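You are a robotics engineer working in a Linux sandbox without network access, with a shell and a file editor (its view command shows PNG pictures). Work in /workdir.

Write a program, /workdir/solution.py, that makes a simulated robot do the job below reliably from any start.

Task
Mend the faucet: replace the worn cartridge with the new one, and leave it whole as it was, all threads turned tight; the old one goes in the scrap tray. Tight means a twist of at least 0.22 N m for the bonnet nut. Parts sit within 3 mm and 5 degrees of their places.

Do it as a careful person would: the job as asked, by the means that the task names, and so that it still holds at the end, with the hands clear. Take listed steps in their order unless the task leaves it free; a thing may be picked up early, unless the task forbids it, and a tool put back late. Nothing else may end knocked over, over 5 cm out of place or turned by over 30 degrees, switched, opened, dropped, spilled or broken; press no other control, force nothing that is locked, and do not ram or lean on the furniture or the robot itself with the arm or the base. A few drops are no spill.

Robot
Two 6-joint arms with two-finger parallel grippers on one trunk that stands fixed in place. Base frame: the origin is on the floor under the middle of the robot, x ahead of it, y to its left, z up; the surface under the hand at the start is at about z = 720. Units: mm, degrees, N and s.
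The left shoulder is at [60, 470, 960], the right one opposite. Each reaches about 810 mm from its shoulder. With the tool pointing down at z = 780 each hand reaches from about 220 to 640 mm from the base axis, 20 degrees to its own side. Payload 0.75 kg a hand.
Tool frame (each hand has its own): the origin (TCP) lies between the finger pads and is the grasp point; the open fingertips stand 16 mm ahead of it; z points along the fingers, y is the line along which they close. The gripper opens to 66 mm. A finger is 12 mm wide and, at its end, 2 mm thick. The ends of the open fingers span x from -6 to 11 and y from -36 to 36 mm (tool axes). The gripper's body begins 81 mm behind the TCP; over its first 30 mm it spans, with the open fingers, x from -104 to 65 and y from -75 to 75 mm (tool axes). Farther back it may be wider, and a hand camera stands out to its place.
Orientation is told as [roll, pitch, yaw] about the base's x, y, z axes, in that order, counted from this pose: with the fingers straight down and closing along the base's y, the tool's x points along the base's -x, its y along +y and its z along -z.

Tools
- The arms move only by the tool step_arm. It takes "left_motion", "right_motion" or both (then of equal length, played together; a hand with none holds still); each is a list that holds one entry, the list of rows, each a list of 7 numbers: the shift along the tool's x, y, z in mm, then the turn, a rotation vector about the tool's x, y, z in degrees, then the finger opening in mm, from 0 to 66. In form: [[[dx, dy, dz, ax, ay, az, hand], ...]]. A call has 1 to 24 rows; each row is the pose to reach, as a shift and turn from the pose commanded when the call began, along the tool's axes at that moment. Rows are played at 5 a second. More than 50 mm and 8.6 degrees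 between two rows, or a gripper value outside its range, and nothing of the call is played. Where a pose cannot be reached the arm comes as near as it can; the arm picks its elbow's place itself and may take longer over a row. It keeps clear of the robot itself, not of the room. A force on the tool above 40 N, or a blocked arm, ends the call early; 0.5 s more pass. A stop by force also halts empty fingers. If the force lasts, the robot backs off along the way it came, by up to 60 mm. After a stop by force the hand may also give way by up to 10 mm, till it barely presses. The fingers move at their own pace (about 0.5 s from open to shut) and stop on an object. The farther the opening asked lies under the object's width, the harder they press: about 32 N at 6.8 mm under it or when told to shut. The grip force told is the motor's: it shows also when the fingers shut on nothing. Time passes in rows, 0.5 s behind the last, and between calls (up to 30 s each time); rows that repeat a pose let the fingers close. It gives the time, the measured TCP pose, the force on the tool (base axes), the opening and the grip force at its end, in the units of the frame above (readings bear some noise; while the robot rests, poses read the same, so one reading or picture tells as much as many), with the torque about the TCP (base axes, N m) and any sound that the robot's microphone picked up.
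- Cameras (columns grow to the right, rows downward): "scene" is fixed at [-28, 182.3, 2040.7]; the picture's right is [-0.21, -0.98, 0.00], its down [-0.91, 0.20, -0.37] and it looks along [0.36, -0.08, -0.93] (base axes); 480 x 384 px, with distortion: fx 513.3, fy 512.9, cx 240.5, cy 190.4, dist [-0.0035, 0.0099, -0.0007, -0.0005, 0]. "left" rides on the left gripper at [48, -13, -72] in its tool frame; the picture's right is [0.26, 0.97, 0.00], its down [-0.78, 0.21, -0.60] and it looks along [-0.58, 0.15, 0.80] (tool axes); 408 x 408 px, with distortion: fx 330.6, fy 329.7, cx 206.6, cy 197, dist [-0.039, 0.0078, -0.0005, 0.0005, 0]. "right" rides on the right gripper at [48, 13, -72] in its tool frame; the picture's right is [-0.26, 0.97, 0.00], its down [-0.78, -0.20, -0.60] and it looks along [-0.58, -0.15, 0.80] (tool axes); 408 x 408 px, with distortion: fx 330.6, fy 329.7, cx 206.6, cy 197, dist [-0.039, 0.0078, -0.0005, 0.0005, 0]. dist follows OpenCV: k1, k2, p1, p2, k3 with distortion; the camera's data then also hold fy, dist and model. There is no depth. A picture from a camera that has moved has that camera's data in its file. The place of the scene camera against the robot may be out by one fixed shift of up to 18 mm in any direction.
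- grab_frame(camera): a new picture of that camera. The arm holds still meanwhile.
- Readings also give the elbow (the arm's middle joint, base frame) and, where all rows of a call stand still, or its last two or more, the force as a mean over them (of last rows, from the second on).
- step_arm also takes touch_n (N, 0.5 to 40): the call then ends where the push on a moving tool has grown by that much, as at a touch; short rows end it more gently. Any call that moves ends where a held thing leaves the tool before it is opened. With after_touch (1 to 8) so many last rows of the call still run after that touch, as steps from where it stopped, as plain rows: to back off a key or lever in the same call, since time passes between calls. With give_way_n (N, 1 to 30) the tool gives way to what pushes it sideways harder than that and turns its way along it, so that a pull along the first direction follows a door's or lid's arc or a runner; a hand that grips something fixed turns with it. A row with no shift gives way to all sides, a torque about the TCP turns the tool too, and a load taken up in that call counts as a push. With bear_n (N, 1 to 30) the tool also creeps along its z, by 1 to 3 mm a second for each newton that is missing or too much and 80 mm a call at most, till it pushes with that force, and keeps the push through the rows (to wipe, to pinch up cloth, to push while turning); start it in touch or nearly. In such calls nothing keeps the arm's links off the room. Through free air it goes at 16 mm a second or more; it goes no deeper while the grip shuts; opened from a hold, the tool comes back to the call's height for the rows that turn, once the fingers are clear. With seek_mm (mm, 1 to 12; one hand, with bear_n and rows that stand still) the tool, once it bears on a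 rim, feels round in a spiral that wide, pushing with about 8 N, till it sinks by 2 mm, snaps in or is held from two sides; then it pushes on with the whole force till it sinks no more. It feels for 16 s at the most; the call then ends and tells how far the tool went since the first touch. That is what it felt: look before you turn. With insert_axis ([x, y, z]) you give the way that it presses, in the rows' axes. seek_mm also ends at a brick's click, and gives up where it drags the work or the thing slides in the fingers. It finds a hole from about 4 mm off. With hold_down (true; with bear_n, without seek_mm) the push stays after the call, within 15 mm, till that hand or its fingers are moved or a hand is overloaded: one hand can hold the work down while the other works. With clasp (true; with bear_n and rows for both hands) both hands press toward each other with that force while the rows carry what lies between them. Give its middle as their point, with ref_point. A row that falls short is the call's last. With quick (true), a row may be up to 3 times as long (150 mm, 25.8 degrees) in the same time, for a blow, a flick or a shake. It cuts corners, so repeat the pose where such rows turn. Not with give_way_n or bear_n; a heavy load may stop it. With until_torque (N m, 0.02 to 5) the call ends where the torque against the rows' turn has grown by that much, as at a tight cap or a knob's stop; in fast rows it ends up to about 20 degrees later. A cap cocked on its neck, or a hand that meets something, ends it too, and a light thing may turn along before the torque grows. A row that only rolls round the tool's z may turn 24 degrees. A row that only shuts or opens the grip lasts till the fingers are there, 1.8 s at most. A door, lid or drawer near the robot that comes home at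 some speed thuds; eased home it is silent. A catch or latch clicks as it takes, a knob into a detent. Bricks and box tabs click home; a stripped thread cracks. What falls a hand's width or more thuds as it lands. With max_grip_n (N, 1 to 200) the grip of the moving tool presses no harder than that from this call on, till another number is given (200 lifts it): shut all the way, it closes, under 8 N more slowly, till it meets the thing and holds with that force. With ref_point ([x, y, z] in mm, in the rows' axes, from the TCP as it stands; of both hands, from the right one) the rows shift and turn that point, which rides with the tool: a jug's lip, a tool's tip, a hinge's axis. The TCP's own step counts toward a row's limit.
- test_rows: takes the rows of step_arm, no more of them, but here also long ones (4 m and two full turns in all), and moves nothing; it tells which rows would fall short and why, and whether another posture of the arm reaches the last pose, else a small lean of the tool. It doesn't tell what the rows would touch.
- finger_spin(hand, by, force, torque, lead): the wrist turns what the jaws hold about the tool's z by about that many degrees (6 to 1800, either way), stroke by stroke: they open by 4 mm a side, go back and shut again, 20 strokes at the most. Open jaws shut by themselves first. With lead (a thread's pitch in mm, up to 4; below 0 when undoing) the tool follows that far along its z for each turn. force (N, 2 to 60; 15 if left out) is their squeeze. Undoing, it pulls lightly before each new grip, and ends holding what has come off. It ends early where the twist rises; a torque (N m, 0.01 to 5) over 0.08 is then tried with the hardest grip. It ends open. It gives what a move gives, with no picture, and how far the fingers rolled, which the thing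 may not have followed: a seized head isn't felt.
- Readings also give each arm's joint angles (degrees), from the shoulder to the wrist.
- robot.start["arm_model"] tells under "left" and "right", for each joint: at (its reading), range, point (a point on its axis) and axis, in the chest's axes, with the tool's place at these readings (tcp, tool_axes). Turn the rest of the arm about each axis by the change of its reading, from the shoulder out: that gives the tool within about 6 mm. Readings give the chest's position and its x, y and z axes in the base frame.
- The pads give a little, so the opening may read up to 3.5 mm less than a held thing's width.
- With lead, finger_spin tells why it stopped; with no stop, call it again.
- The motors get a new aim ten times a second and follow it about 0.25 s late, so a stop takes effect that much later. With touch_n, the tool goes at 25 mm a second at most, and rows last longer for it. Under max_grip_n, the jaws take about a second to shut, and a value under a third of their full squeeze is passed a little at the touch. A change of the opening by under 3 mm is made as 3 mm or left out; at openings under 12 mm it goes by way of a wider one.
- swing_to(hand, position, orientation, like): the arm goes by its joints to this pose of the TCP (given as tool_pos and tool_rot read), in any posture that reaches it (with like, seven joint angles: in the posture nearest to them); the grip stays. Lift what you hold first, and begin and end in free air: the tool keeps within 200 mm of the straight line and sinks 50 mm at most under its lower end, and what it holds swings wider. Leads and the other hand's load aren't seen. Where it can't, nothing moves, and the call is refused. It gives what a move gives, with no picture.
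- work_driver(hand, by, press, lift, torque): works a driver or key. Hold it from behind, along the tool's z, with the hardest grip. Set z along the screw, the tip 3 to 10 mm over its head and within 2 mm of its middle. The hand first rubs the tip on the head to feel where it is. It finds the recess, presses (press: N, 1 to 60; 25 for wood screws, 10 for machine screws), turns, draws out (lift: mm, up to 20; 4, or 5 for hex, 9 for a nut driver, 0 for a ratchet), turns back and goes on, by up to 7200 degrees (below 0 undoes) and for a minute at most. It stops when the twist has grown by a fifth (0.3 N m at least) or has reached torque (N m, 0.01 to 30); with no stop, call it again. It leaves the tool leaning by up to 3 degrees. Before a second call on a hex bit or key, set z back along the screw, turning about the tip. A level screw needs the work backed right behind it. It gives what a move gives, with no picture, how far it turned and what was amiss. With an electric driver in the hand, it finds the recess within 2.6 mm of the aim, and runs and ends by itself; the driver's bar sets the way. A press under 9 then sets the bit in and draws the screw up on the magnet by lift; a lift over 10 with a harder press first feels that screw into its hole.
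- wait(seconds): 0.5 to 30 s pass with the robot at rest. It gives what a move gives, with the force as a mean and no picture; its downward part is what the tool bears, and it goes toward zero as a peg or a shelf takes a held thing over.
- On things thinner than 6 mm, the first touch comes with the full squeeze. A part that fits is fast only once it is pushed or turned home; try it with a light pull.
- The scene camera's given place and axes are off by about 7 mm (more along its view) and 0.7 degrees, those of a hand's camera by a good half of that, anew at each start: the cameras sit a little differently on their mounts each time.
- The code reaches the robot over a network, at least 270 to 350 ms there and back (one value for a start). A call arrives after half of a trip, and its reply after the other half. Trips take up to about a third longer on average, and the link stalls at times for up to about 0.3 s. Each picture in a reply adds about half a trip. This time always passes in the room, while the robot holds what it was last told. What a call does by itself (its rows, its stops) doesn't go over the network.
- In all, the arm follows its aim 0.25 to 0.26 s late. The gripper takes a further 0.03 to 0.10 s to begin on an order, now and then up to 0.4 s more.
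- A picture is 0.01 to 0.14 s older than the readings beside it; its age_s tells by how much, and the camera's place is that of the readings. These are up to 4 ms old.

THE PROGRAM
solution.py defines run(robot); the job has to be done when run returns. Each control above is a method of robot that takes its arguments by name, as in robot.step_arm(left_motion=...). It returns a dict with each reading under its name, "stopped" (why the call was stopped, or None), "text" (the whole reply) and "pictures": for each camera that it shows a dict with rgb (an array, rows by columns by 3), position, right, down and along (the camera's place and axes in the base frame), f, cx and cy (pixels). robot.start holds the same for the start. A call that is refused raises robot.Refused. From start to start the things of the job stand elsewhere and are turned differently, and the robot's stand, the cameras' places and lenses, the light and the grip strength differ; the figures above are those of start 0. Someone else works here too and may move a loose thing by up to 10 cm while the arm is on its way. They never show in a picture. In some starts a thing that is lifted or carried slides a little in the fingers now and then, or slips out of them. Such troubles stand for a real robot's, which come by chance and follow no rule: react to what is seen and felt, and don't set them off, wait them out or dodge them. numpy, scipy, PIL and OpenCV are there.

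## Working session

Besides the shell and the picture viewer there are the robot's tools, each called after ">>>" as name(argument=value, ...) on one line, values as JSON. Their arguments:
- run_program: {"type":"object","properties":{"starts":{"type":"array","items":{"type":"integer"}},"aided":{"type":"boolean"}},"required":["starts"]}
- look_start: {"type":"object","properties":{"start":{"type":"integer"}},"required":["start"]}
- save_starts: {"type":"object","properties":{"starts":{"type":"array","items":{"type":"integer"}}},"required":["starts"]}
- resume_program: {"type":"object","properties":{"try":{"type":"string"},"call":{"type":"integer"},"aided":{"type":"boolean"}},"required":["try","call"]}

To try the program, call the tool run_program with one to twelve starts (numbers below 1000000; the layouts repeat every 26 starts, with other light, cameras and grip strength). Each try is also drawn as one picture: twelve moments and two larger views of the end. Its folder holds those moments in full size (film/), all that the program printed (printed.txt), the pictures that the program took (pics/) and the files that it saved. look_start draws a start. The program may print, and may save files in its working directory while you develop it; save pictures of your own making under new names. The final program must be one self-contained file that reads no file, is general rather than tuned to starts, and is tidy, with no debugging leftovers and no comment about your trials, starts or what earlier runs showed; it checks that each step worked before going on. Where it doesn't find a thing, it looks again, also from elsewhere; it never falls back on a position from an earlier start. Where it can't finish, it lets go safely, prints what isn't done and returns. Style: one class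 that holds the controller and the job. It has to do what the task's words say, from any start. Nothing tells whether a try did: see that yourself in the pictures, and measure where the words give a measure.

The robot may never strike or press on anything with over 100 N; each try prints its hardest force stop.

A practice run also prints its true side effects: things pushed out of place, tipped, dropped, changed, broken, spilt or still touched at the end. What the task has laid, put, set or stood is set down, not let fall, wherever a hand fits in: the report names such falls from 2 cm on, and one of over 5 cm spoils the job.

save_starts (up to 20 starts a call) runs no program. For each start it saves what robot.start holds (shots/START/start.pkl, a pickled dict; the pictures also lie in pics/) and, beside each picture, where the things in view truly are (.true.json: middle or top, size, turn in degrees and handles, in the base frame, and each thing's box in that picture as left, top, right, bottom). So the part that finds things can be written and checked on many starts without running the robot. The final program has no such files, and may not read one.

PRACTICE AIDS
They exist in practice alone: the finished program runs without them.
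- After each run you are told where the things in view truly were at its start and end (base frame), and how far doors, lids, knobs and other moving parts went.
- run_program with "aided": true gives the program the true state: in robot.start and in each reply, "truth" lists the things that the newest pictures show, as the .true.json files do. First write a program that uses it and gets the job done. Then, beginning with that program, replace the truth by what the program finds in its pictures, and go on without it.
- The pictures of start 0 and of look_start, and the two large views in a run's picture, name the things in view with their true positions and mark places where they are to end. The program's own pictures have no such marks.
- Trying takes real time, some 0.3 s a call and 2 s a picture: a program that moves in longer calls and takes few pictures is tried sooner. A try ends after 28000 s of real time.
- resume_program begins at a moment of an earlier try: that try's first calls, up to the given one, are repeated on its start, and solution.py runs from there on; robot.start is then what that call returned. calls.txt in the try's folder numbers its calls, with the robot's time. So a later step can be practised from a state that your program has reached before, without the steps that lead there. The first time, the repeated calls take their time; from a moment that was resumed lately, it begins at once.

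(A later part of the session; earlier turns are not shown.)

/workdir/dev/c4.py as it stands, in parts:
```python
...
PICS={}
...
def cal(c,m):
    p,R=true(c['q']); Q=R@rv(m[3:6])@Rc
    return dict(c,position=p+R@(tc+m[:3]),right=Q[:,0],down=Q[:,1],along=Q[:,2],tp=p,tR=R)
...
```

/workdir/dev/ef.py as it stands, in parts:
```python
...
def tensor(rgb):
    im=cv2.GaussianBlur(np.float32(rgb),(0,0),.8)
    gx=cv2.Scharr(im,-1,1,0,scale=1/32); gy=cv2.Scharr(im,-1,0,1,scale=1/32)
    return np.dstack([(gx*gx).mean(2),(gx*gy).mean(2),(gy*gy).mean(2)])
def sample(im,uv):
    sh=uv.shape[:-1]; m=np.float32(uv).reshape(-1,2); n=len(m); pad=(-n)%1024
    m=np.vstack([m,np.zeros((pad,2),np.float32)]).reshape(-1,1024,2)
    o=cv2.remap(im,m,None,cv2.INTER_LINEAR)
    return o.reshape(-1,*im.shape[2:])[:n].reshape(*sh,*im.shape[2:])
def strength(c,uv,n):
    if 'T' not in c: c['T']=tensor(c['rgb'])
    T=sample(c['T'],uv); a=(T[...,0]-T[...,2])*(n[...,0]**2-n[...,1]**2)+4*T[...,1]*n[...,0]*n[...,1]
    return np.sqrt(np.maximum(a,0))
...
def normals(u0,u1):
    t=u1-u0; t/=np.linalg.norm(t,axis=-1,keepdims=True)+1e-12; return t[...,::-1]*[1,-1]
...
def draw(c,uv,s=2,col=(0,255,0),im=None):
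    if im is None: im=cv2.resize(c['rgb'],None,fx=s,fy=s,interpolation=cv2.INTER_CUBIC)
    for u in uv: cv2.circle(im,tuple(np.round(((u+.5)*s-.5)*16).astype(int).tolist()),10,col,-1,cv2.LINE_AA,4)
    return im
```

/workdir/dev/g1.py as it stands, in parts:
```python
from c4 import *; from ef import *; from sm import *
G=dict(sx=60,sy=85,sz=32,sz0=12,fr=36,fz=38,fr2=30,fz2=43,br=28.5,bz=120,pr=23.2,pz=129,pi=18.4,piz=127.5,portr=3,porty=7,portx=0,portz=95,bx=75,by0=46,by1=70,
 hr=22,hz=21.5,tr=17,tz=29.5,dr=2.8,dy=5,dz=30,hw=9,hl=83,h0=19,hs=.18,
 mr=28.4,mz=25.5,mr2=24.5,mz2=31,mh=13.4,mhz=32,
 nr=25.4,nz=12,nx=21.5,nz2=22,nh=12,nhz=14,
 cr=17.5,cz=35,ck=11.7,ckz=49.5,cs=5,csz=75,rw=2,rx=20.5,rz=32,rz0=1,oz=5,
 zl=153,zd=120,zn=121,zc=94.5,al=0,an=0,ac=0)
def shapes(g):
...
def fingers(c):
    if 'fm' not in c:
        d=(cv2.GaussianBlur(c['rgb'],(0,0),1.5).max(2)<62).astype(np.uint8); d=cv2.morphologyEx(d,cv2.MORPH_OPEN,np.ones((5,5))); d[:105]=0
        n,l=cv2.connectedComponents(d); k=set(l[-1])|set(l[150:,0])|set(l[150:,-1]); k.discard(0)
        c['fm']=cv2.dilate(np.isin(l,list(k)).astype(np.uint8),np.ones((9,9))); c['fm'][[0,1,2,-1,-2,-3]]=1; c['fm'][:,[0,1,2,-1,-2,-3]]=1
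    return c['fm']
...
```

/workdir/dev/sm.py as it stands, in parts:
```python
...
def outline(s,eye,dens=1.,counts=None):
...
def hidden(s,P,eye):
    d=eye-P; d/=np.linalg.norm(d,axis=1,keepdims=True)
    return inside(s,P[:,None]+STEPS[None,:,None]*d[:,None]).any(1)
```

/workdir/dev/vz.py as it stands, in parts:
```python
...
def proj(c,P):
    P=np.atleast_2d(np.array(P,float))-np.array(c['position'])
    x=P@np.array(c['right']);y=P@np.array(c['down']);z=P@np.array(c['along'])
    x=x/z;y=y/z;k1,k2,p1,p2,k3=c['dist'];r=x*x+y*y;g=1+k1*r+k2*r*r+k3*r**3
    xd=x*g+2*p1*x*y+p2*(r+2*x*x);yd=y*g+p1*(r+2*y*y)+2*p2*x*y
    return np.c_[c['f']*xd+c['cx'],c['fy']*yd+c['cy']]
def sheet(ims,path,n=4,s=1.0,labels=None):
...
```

View /workdir/v/t.png

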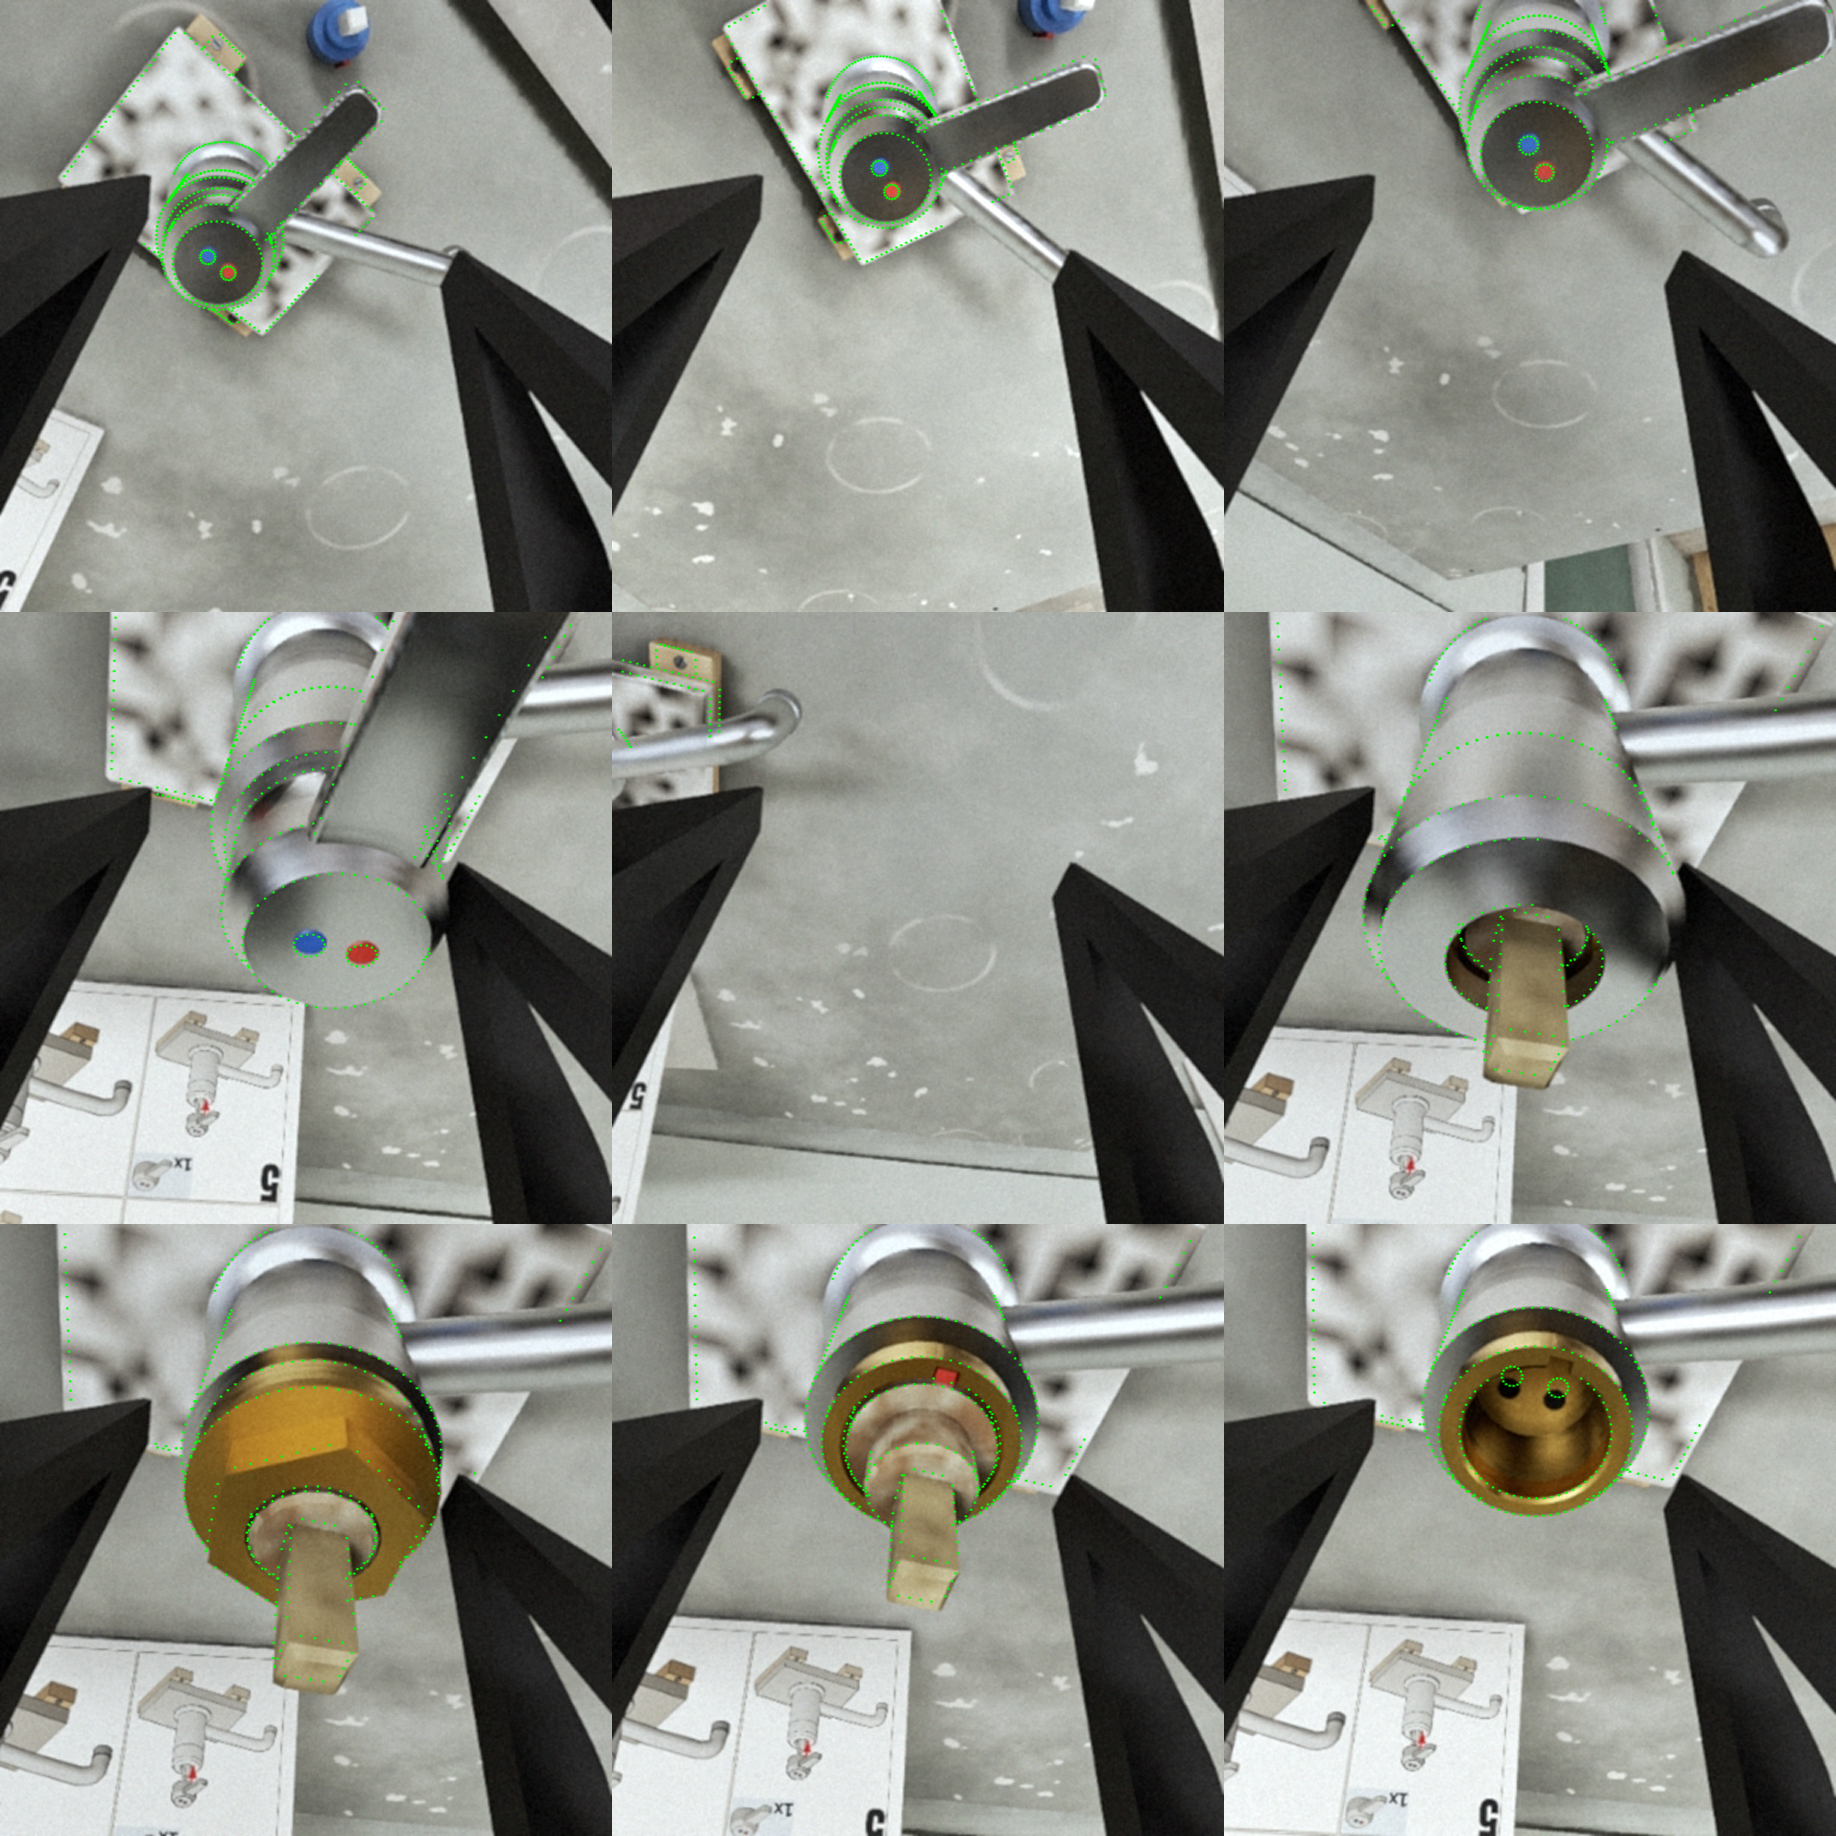

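```bash
cd /workdir/dev; sed -i 's/sz=32,sz0=12,fr=36,fz=38,fr2=30,fz2=43/sz=38,sz0=18,fr=36,fz=42,fr2=30,fz2=47/; s/bx=75,by0=46,by1=70/bx=81,by0=47,by1=77/; s/portx=0,portz=95/portx=-3,portz=95/; s/csz=75/csz=75.5/; s/an=0,/an=-12,/; s/nx=21.5/nx=22/' g1.py; time python g1.py fit
```

```text
8 12782 sup 0.65 rms 0.64
6 12730 sup 0.67 rms 0.51
5 12761 sup 0.68 rms 0.45
4 12780 sup 0.68 rms 0.40
3 12771 sup 0.68 rms 0.33
2 12770 sup 0.68 rms 0.26
2 12771 sup 0.68 rms 0.26
{'sx': (59.26, 0.1), 'sy': (84.59, 0.09), 'sz': (39.01, 0.28), 'sz0': (16.81, 0.47), 'fr': (35.97, 0.04), 'fz': (42.0, 3.0), 'fr2': (30.0, 3.0), 'fz2': (47.0, 3.0), 'br': (28.35, 0.03), 'bz': (120.22, 0.19), 'pr': (22.92, 0.03), 'pz': (129.25, 0.19), 'pi': (18.3, 0.05), 'piz': (126.94, 0.22), 'portr': (3.19, 0.05), 'porty': (6.97, 0.07), 'portx': (-3.84, 0.09), 'portz': (95.72, 0.28), 'bx': (80.05, 0.22), 'by0': (45.54, 0.16), 'by1': (83.31, 0.17), 'hr': (21.8, 0.03), 'hz': (21.93, 0.21), 'tr': (16.89, 0.03), 'tz': (29.0, 0.18), 'dr': (2.9, 0.03), 'dy': (5.0, 0.04), 'dz': (29.04, 0.19), 'hw': (9.04, 0.05), 'hl': (82.21, 0.23), 'h0': (22.84, 0.41), 'hs': (0.11, 0.01), 'mr': (28.41, 0.03), 'mz': (25.29, 0.19), 'mr2': (24.43, 0.03), 'mz2': (30.32, 0.19), 'mh': (13.33, 0.05), 'mhz': (32.44, 0.2), 'nr': (25.49, 0.04), 'nz': (11.53, 0.22), 'nx': (20.77, 0.06), 'nz2': (22.79, 0.2), 'nh': (11.77, 0.05), 'nhz': (13.79, 2.82), 'cr': (17.52, 0.05), 'cz': (34.85, 0.25), 'ck': (11.85, 0.04), 'ckz': (49.9, 0.2), 'cs': (5.03, 0.03), 'csz': (76.17, 0.19), 'rw': (2.09, 0.19), 'rx': (20.5, 3.0), 'rz': (32.75, 1.41), 'rz0': (1.0, 3.0), 'oz': (5.0, 3.0), 'zl': (153.0, 0.01), 'zd': (120.0, 0.01), 'zn': (121.0, 0.01), 'zc': (94.5, 0.01), 'al': (-0.17, 0.08), 'an': (-0.1, 0.53), 'ac': (-0.27, 0.48)} [ 6.40 -1.60 -4.59 -0.01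 -0.42 -1.84 -0.13 -0.23  0.29  0.04 -0.03  0.04  0.20  1.18  1.38]
real	0m30.260s
user	0m30.326s
sys	0m0.261s
```

View /workdir/v/t.png

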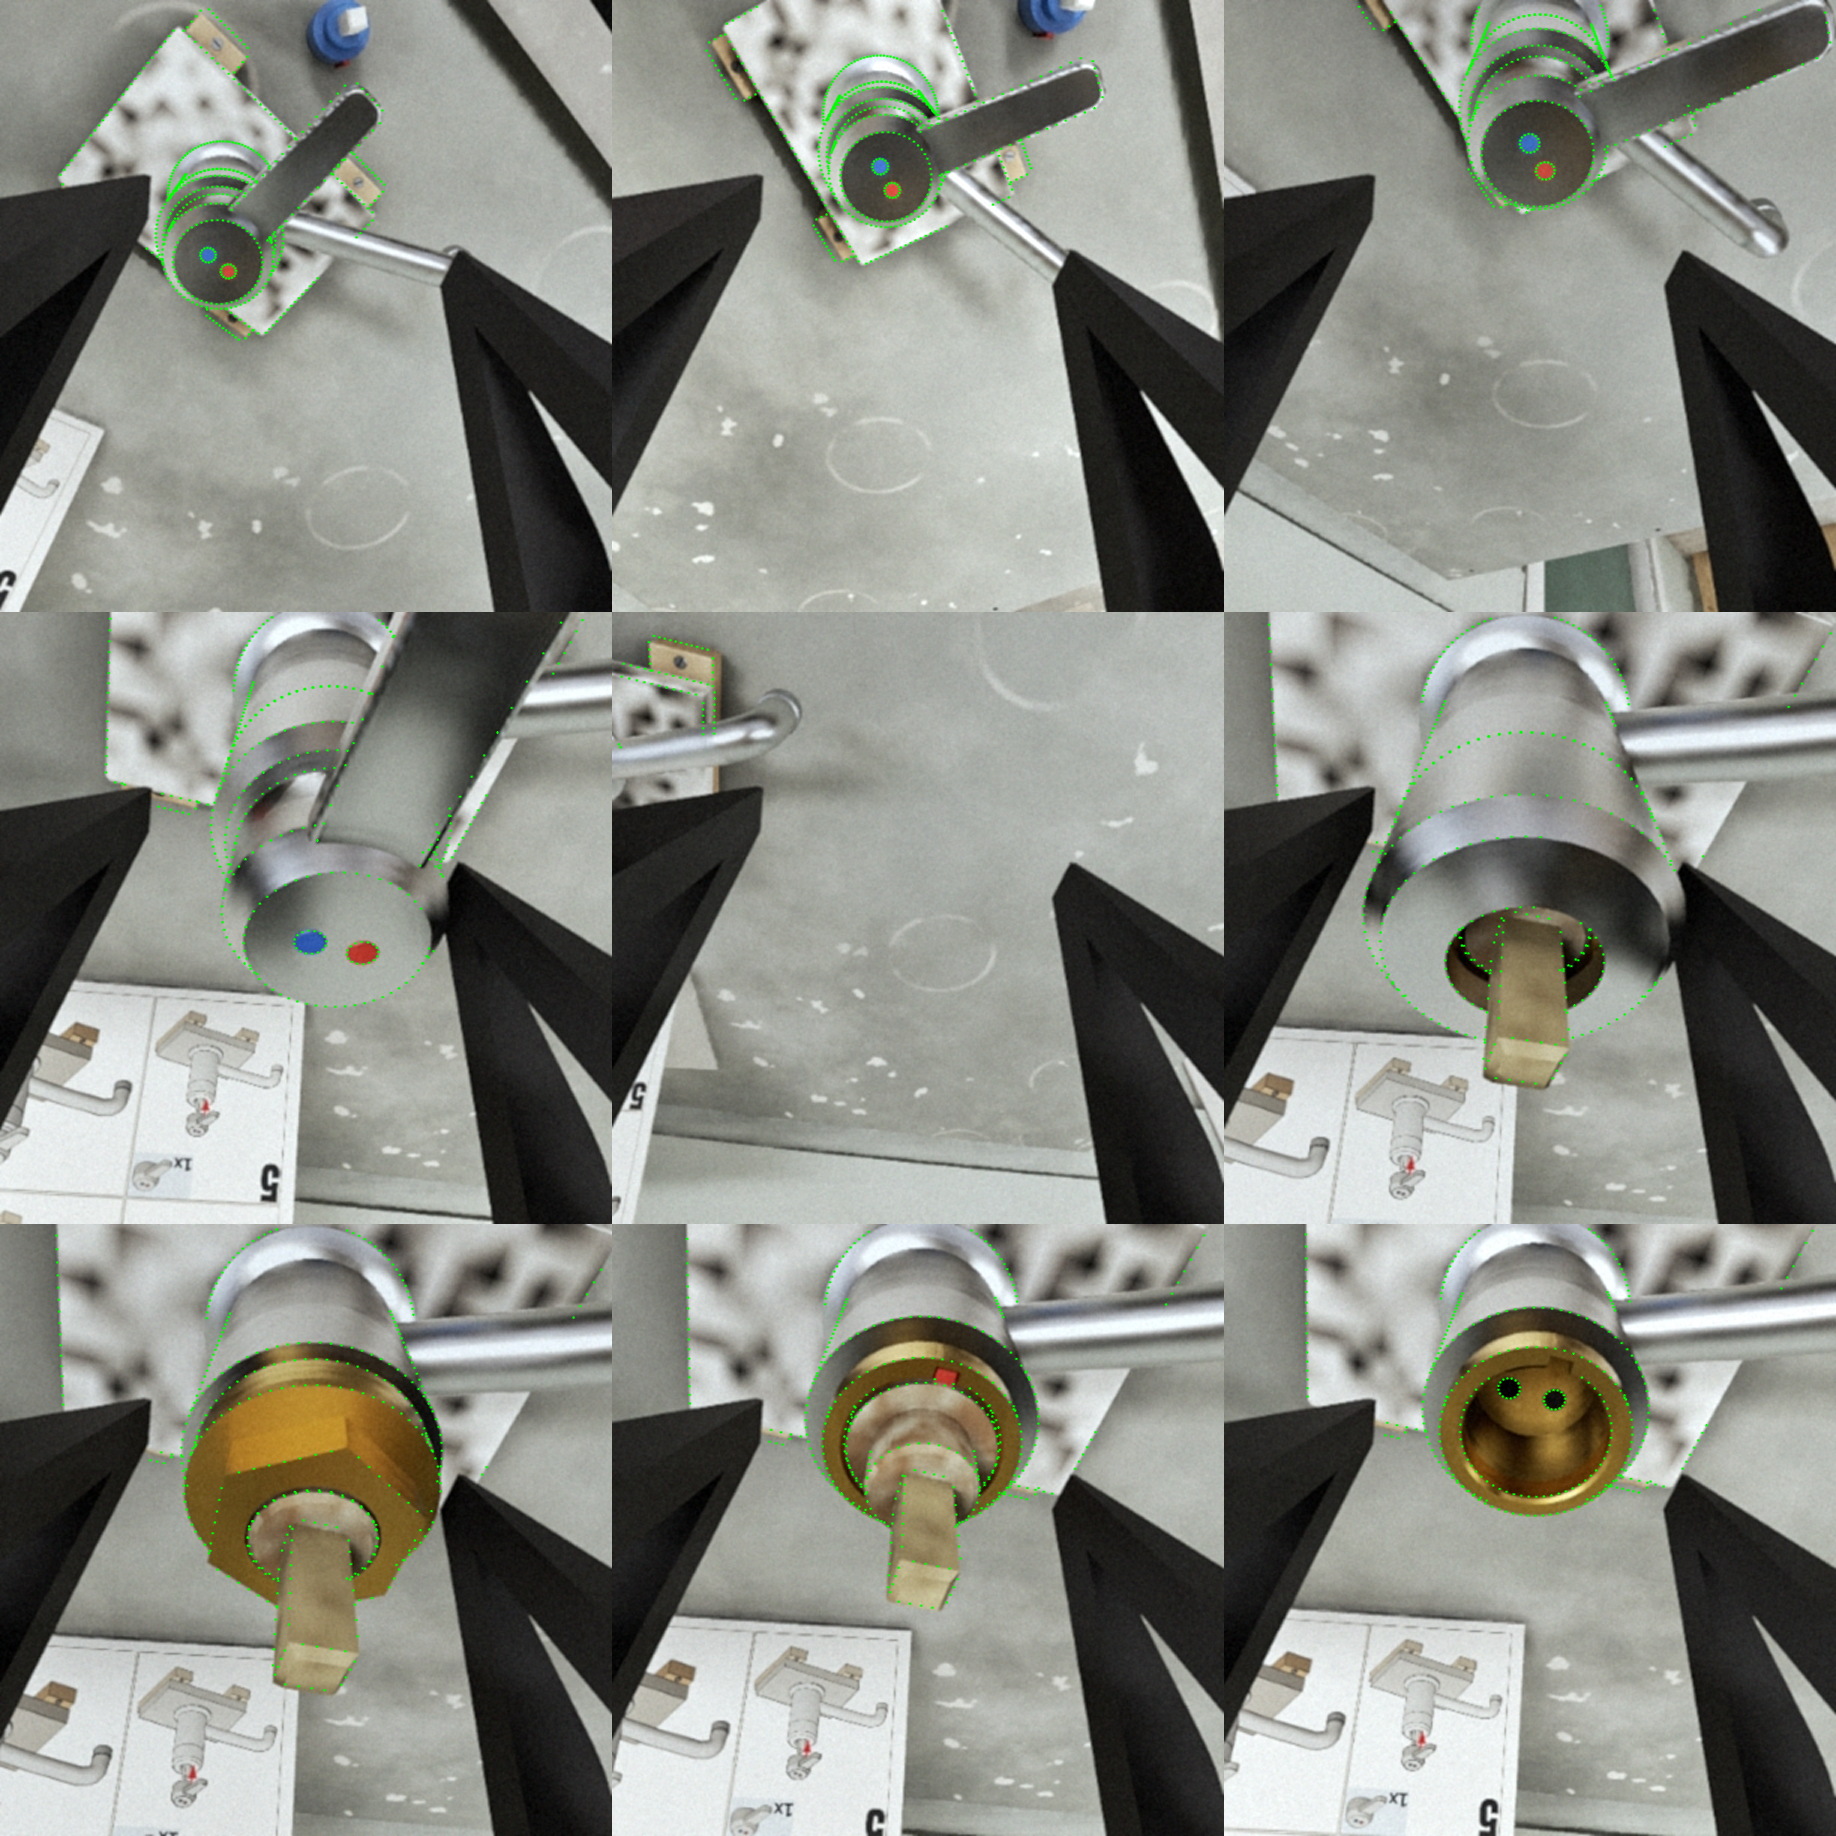

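```bash
cd /workdir/dev; cat > g2.py <<'E'
from g1 import *
import g1
x1=np.load('g1.npy'); nk=len(G); G=dict(zip(keys,x1)); G.update(cz=34.6,ckz=49.5,csz=75.8,nz=11.2,nz2=22.3,hz=21.6,tz=28.7,dz=28.7,mz=25,mz2=30,mhz=32,nhz=12)
def C(n): return cal(dict(PICS[n],q=PICS[n]['q']+x1[nk+6:nk+12]),x1[nk:nk+6])
def search(c,s,p0,yaws,span=14):
    best=(0,)
    for a in yaws:
        R=Rz(a); eye=(c['position']-p0)@R; P,T,_=outline(s,eye); ok=~hidden(s,P,eye); P=P[ok]@R.T+p0; T=T[ok]@R.T
        n=normals(proj(c,P),proj(c,P+.2*T)); g=np.mgrid[-span:span:.7,-span:span:.7,0:1].reshape(3,-1).T
        u=proj(c,(P[None]+g[:,None]).reshape(-1,3)).reshape(len(g),-1,2); e=strength(c,u,n[None]); e=(e*e/(e*e+9)*(1-sample(c['fm'].astype(np.float32),u))).mean(1)
        if e.max()>best[0]: best=(e.max(),p0+g[e.argmax()],a)
    return best
items=[]
for n,k,zo,yaws,pn in (('9:284','nut',None,range(0,60,10),'9:284'),('9:286','nut',None,range(0,60,10),'9:284'),('9:273','nut',-20,range(0,60,10),0),('9:339','cart',None,range(160,200,8),'9:339'),('9:341','cart',None,range(160,200,8),'9:339'),('10:363','cart',None,[55],'10:370'),('10:368','cart',None,[55],'10:370'),('10:370','cart',None,[55],'10:370'),('6:114','lever',None,[180],'6:114'),('6:116','lever',None,[180],'6:114'),('6:168','dome',None,[0],'6:168'),('6:170','dome',None,[0],'6:168')):
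    PICS[n]['T']=tensor(PICS[n]['rgb']); fingers(PICS[n]); c=C(n); p0=(C(pn) if pn else c)['tp'].copy(); p0[2]=721 if zo is None else p0[2]+zo
    b=search(c,shapes(G)[k],p0,yaws,25 if k=='dome' else 14); print(n,k,b); items.append((c,k,b[1],b[2]))
cache={}
def shots(x,ref):
    S=shapes(dict(zip(keys,x))); out=[]; first=np.array_equal(x,ref)
    for i,(c,k,p,a) in enumerate(items):
        y=x[nk+6*i:nk+6*i+6]; R=rv([y[3],y[4],0])@Rz(a+y[5]); t=p+y[:3]; eye=(c['position']-t)@R
        P,T,cnt=outline(S[k],eye,counts=None if first else iter(cache[i][0])); W=P@R.T+t
        if first:
            u=proj(c,W); ui=np.clip(u,0,407).astype(int); cache[i]=cnt,(c['fm'][ui[:,1],ui[:,0]]==0)&~hidden(S[k],P,eye)
        ok=cache[i][1]; out.append((c,proj(c,W[ok]),proj(c,W[ok]+.2*T[ok]@R.T)))
    return out
x=np.r_[list(G.values()),np.zeros(6*len(items))]
free='nz nx nz2 nh nhz cz ck ckz csz rw rx rz rz0 h0 hs hw hz tz dz mz mz2 mh'.split()
sig=np.r_[[(.05 if k=='hs' else 2) if k in free else 0 for k in keys],np.concatenate([[3,3,10 if it[0]['name']=='9:273' else 2,*([3,3] if it[0]['name'] in('9:273','10:370') else [.3,.3]),10] for it in items])]
x,sd,sup=fit(x,sig,shots,(6,5,4,3,2,2),verbose=True)
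print({k:(round(a,2).item(),round(b,2).item()) for k,a,b in zip(keys,x,sd) if k in free})
for i,it in enumerate(items): print(it[0]['name'],it[2]+x[nk+6*i:nk+6*i+3],x[nk+6*i+3:nk+6*i+6],sd[nk+6*i:nk+6*i+6])
sheet([draw(c,a,2.2)[:600,150:750] for c,a,b in shots(x,x)],'../v/t.png',4,.8)
E
time python g2.py
```

```text
9:284 nut (np.float64(0.6182926981763526), array([ 500.28,  329.71,  721.00]), 20)
9:286 nut (np.float64(0.7923070931366979), array([ 500.28,  329.71,  721.00]), 20)
9:273 nut (np.float64(0.5436299393564956), array([ 499.82,  330.07,  750.25]), 20)
9:339 cart (np.float64(0.8085063231046025), array([ 291.81,  209.56,  721.00]), 176)
9:341 cart (np.float64(0.8188331219453383), array([ 291.11,  209.56,  721.00]), 176)
10:363 cart (np.float64(0.7783686511197658), array([ 294.13,   38.35,  721.00]), 55)
10:368 cart (np.float64(0.7976104107720132), array([ 294.13,   37.65,  721.00]), 55)
10:370 cart (np.float64(0.5468055374085492), array([ 295.53,   34.85,  721.00]), 55)
6:114 lever (np.float64(0.6536989219823885), array([ 317.65,  338.12,  721.00]), 180)
6:116 lever (np.float64(0.6019303144748228), array([ 316.95,  338.12,  721.00]), 180)
6:168 dome (np.float64(0.6753414093061879), array([ 396.17,  355.19,  721.00]), 0)
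6:170 dome (np.float64(0.6584847706023125), array([ 396.17,  355.19,  721.00]), 0)
6 2300 sup 0.75 rms 0.41
5 2298 sup 0.76 rms 0.37
4 2282 sup 0.76 rms 0.32
3 2295 sup 0.76 rms 0.27
2 2296 sup 0.75 rms 0.21
2 2289 sup 0.75 rms 0.21
{'hz': (21.46, 0.82), 'tz': (29.07, 0.81), 'dz': (29.14, 0.81), 'hw': (9.64, 0.23), 'h0': (22.31, 1.13), 'hs': (0.11, 0.03), 'mz': (24.95, 0.28), 'mz2': (29.95, 0.22), 'mh': (13.26, 0.05), 'nz': (11.56, 0.24), 'nx': (20.78, 0.06), 'nz2': (22.55, 0.25), 'nh': (12.41, 0.04), 'nhz': (9.72, 0.25), 'cz': (33.73, 0.51), 'ck': (11.98, 0.05), 'ckz': (48.8, 0.54), 'csz': (75.26, 0.56), 'rw': (2.34, 0.08), 'rx': (20.42, 0.4), 'rz': (31.88, 1.27), 'rz0': (1.0, 2.0)}
9:284 [ 500.23  329.46  721.60] [ 0.05  0.03 -2.89] [ 0.11  0.06  0.31  0.19  0.21  0.68]
9:286 [ 500.00  329.65  721.24] [-0.01  0.05 -3.04] [ 0.13  0.07  0.35  0.22  0.23  0.85]
9:273 [ 499.62  330.82  751.58] [ 3.09 -1.61 -1.99] [ 0.13  0.08  0.31  0.27  0.28  0.63]
9:339 [ 291.70  209.79  721.09] [ 0.04 -0.08  2.51] [ 0.22  0.11  0.62  0.13  0.23  0.44]
9:341 [ 291.30  209.85  721.28] [ 0.06 -0.10  2.86] [ 0.24  0.13  0.78  0.15  0.22  0.56]
10:363 [ 293.98   37.85  721.41] [-0.04  0.26 -0.21] [ 0.14  0.19  0.73  0.20  0.16  0.75]
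10:368 [ 294.27   37.53  721.65] [-0.09  0.12  0.04] [ 0.11  0.18  0.60  0.20  0.12  0.60]
10:370 [ 296.58   35.23  722.37] [-0.75 -1.43 -0.26] [ 0.17  0.21  0.65  0.35  0.28  0.65]
6:114 [ 316.55  337.94  721.76] [ 0.02  0.06 -2.68] [ 0.18  0.09  0.82  0.20  0.22  0.53]
6:116 [ 316.92  338.23  721.17] [ 0.02  0.02 -3.64] [ 0.22  0.11  0.88  0.24  0.26  0.35]
6:168 [ 395.88  355.13  721.60] [ 0.02 -0.05 -0.00] [  0.15   0.12   0.22   0.22   0.25  10.00]
6:170 [ 395.82  355.24  721.15] [ 0.01  0.02  0.00] [  0.18   0.14   0.40   0.26   0.28  10.00]
real	0m9.566s
user	0m9.962s
sys	0m0.548s
```

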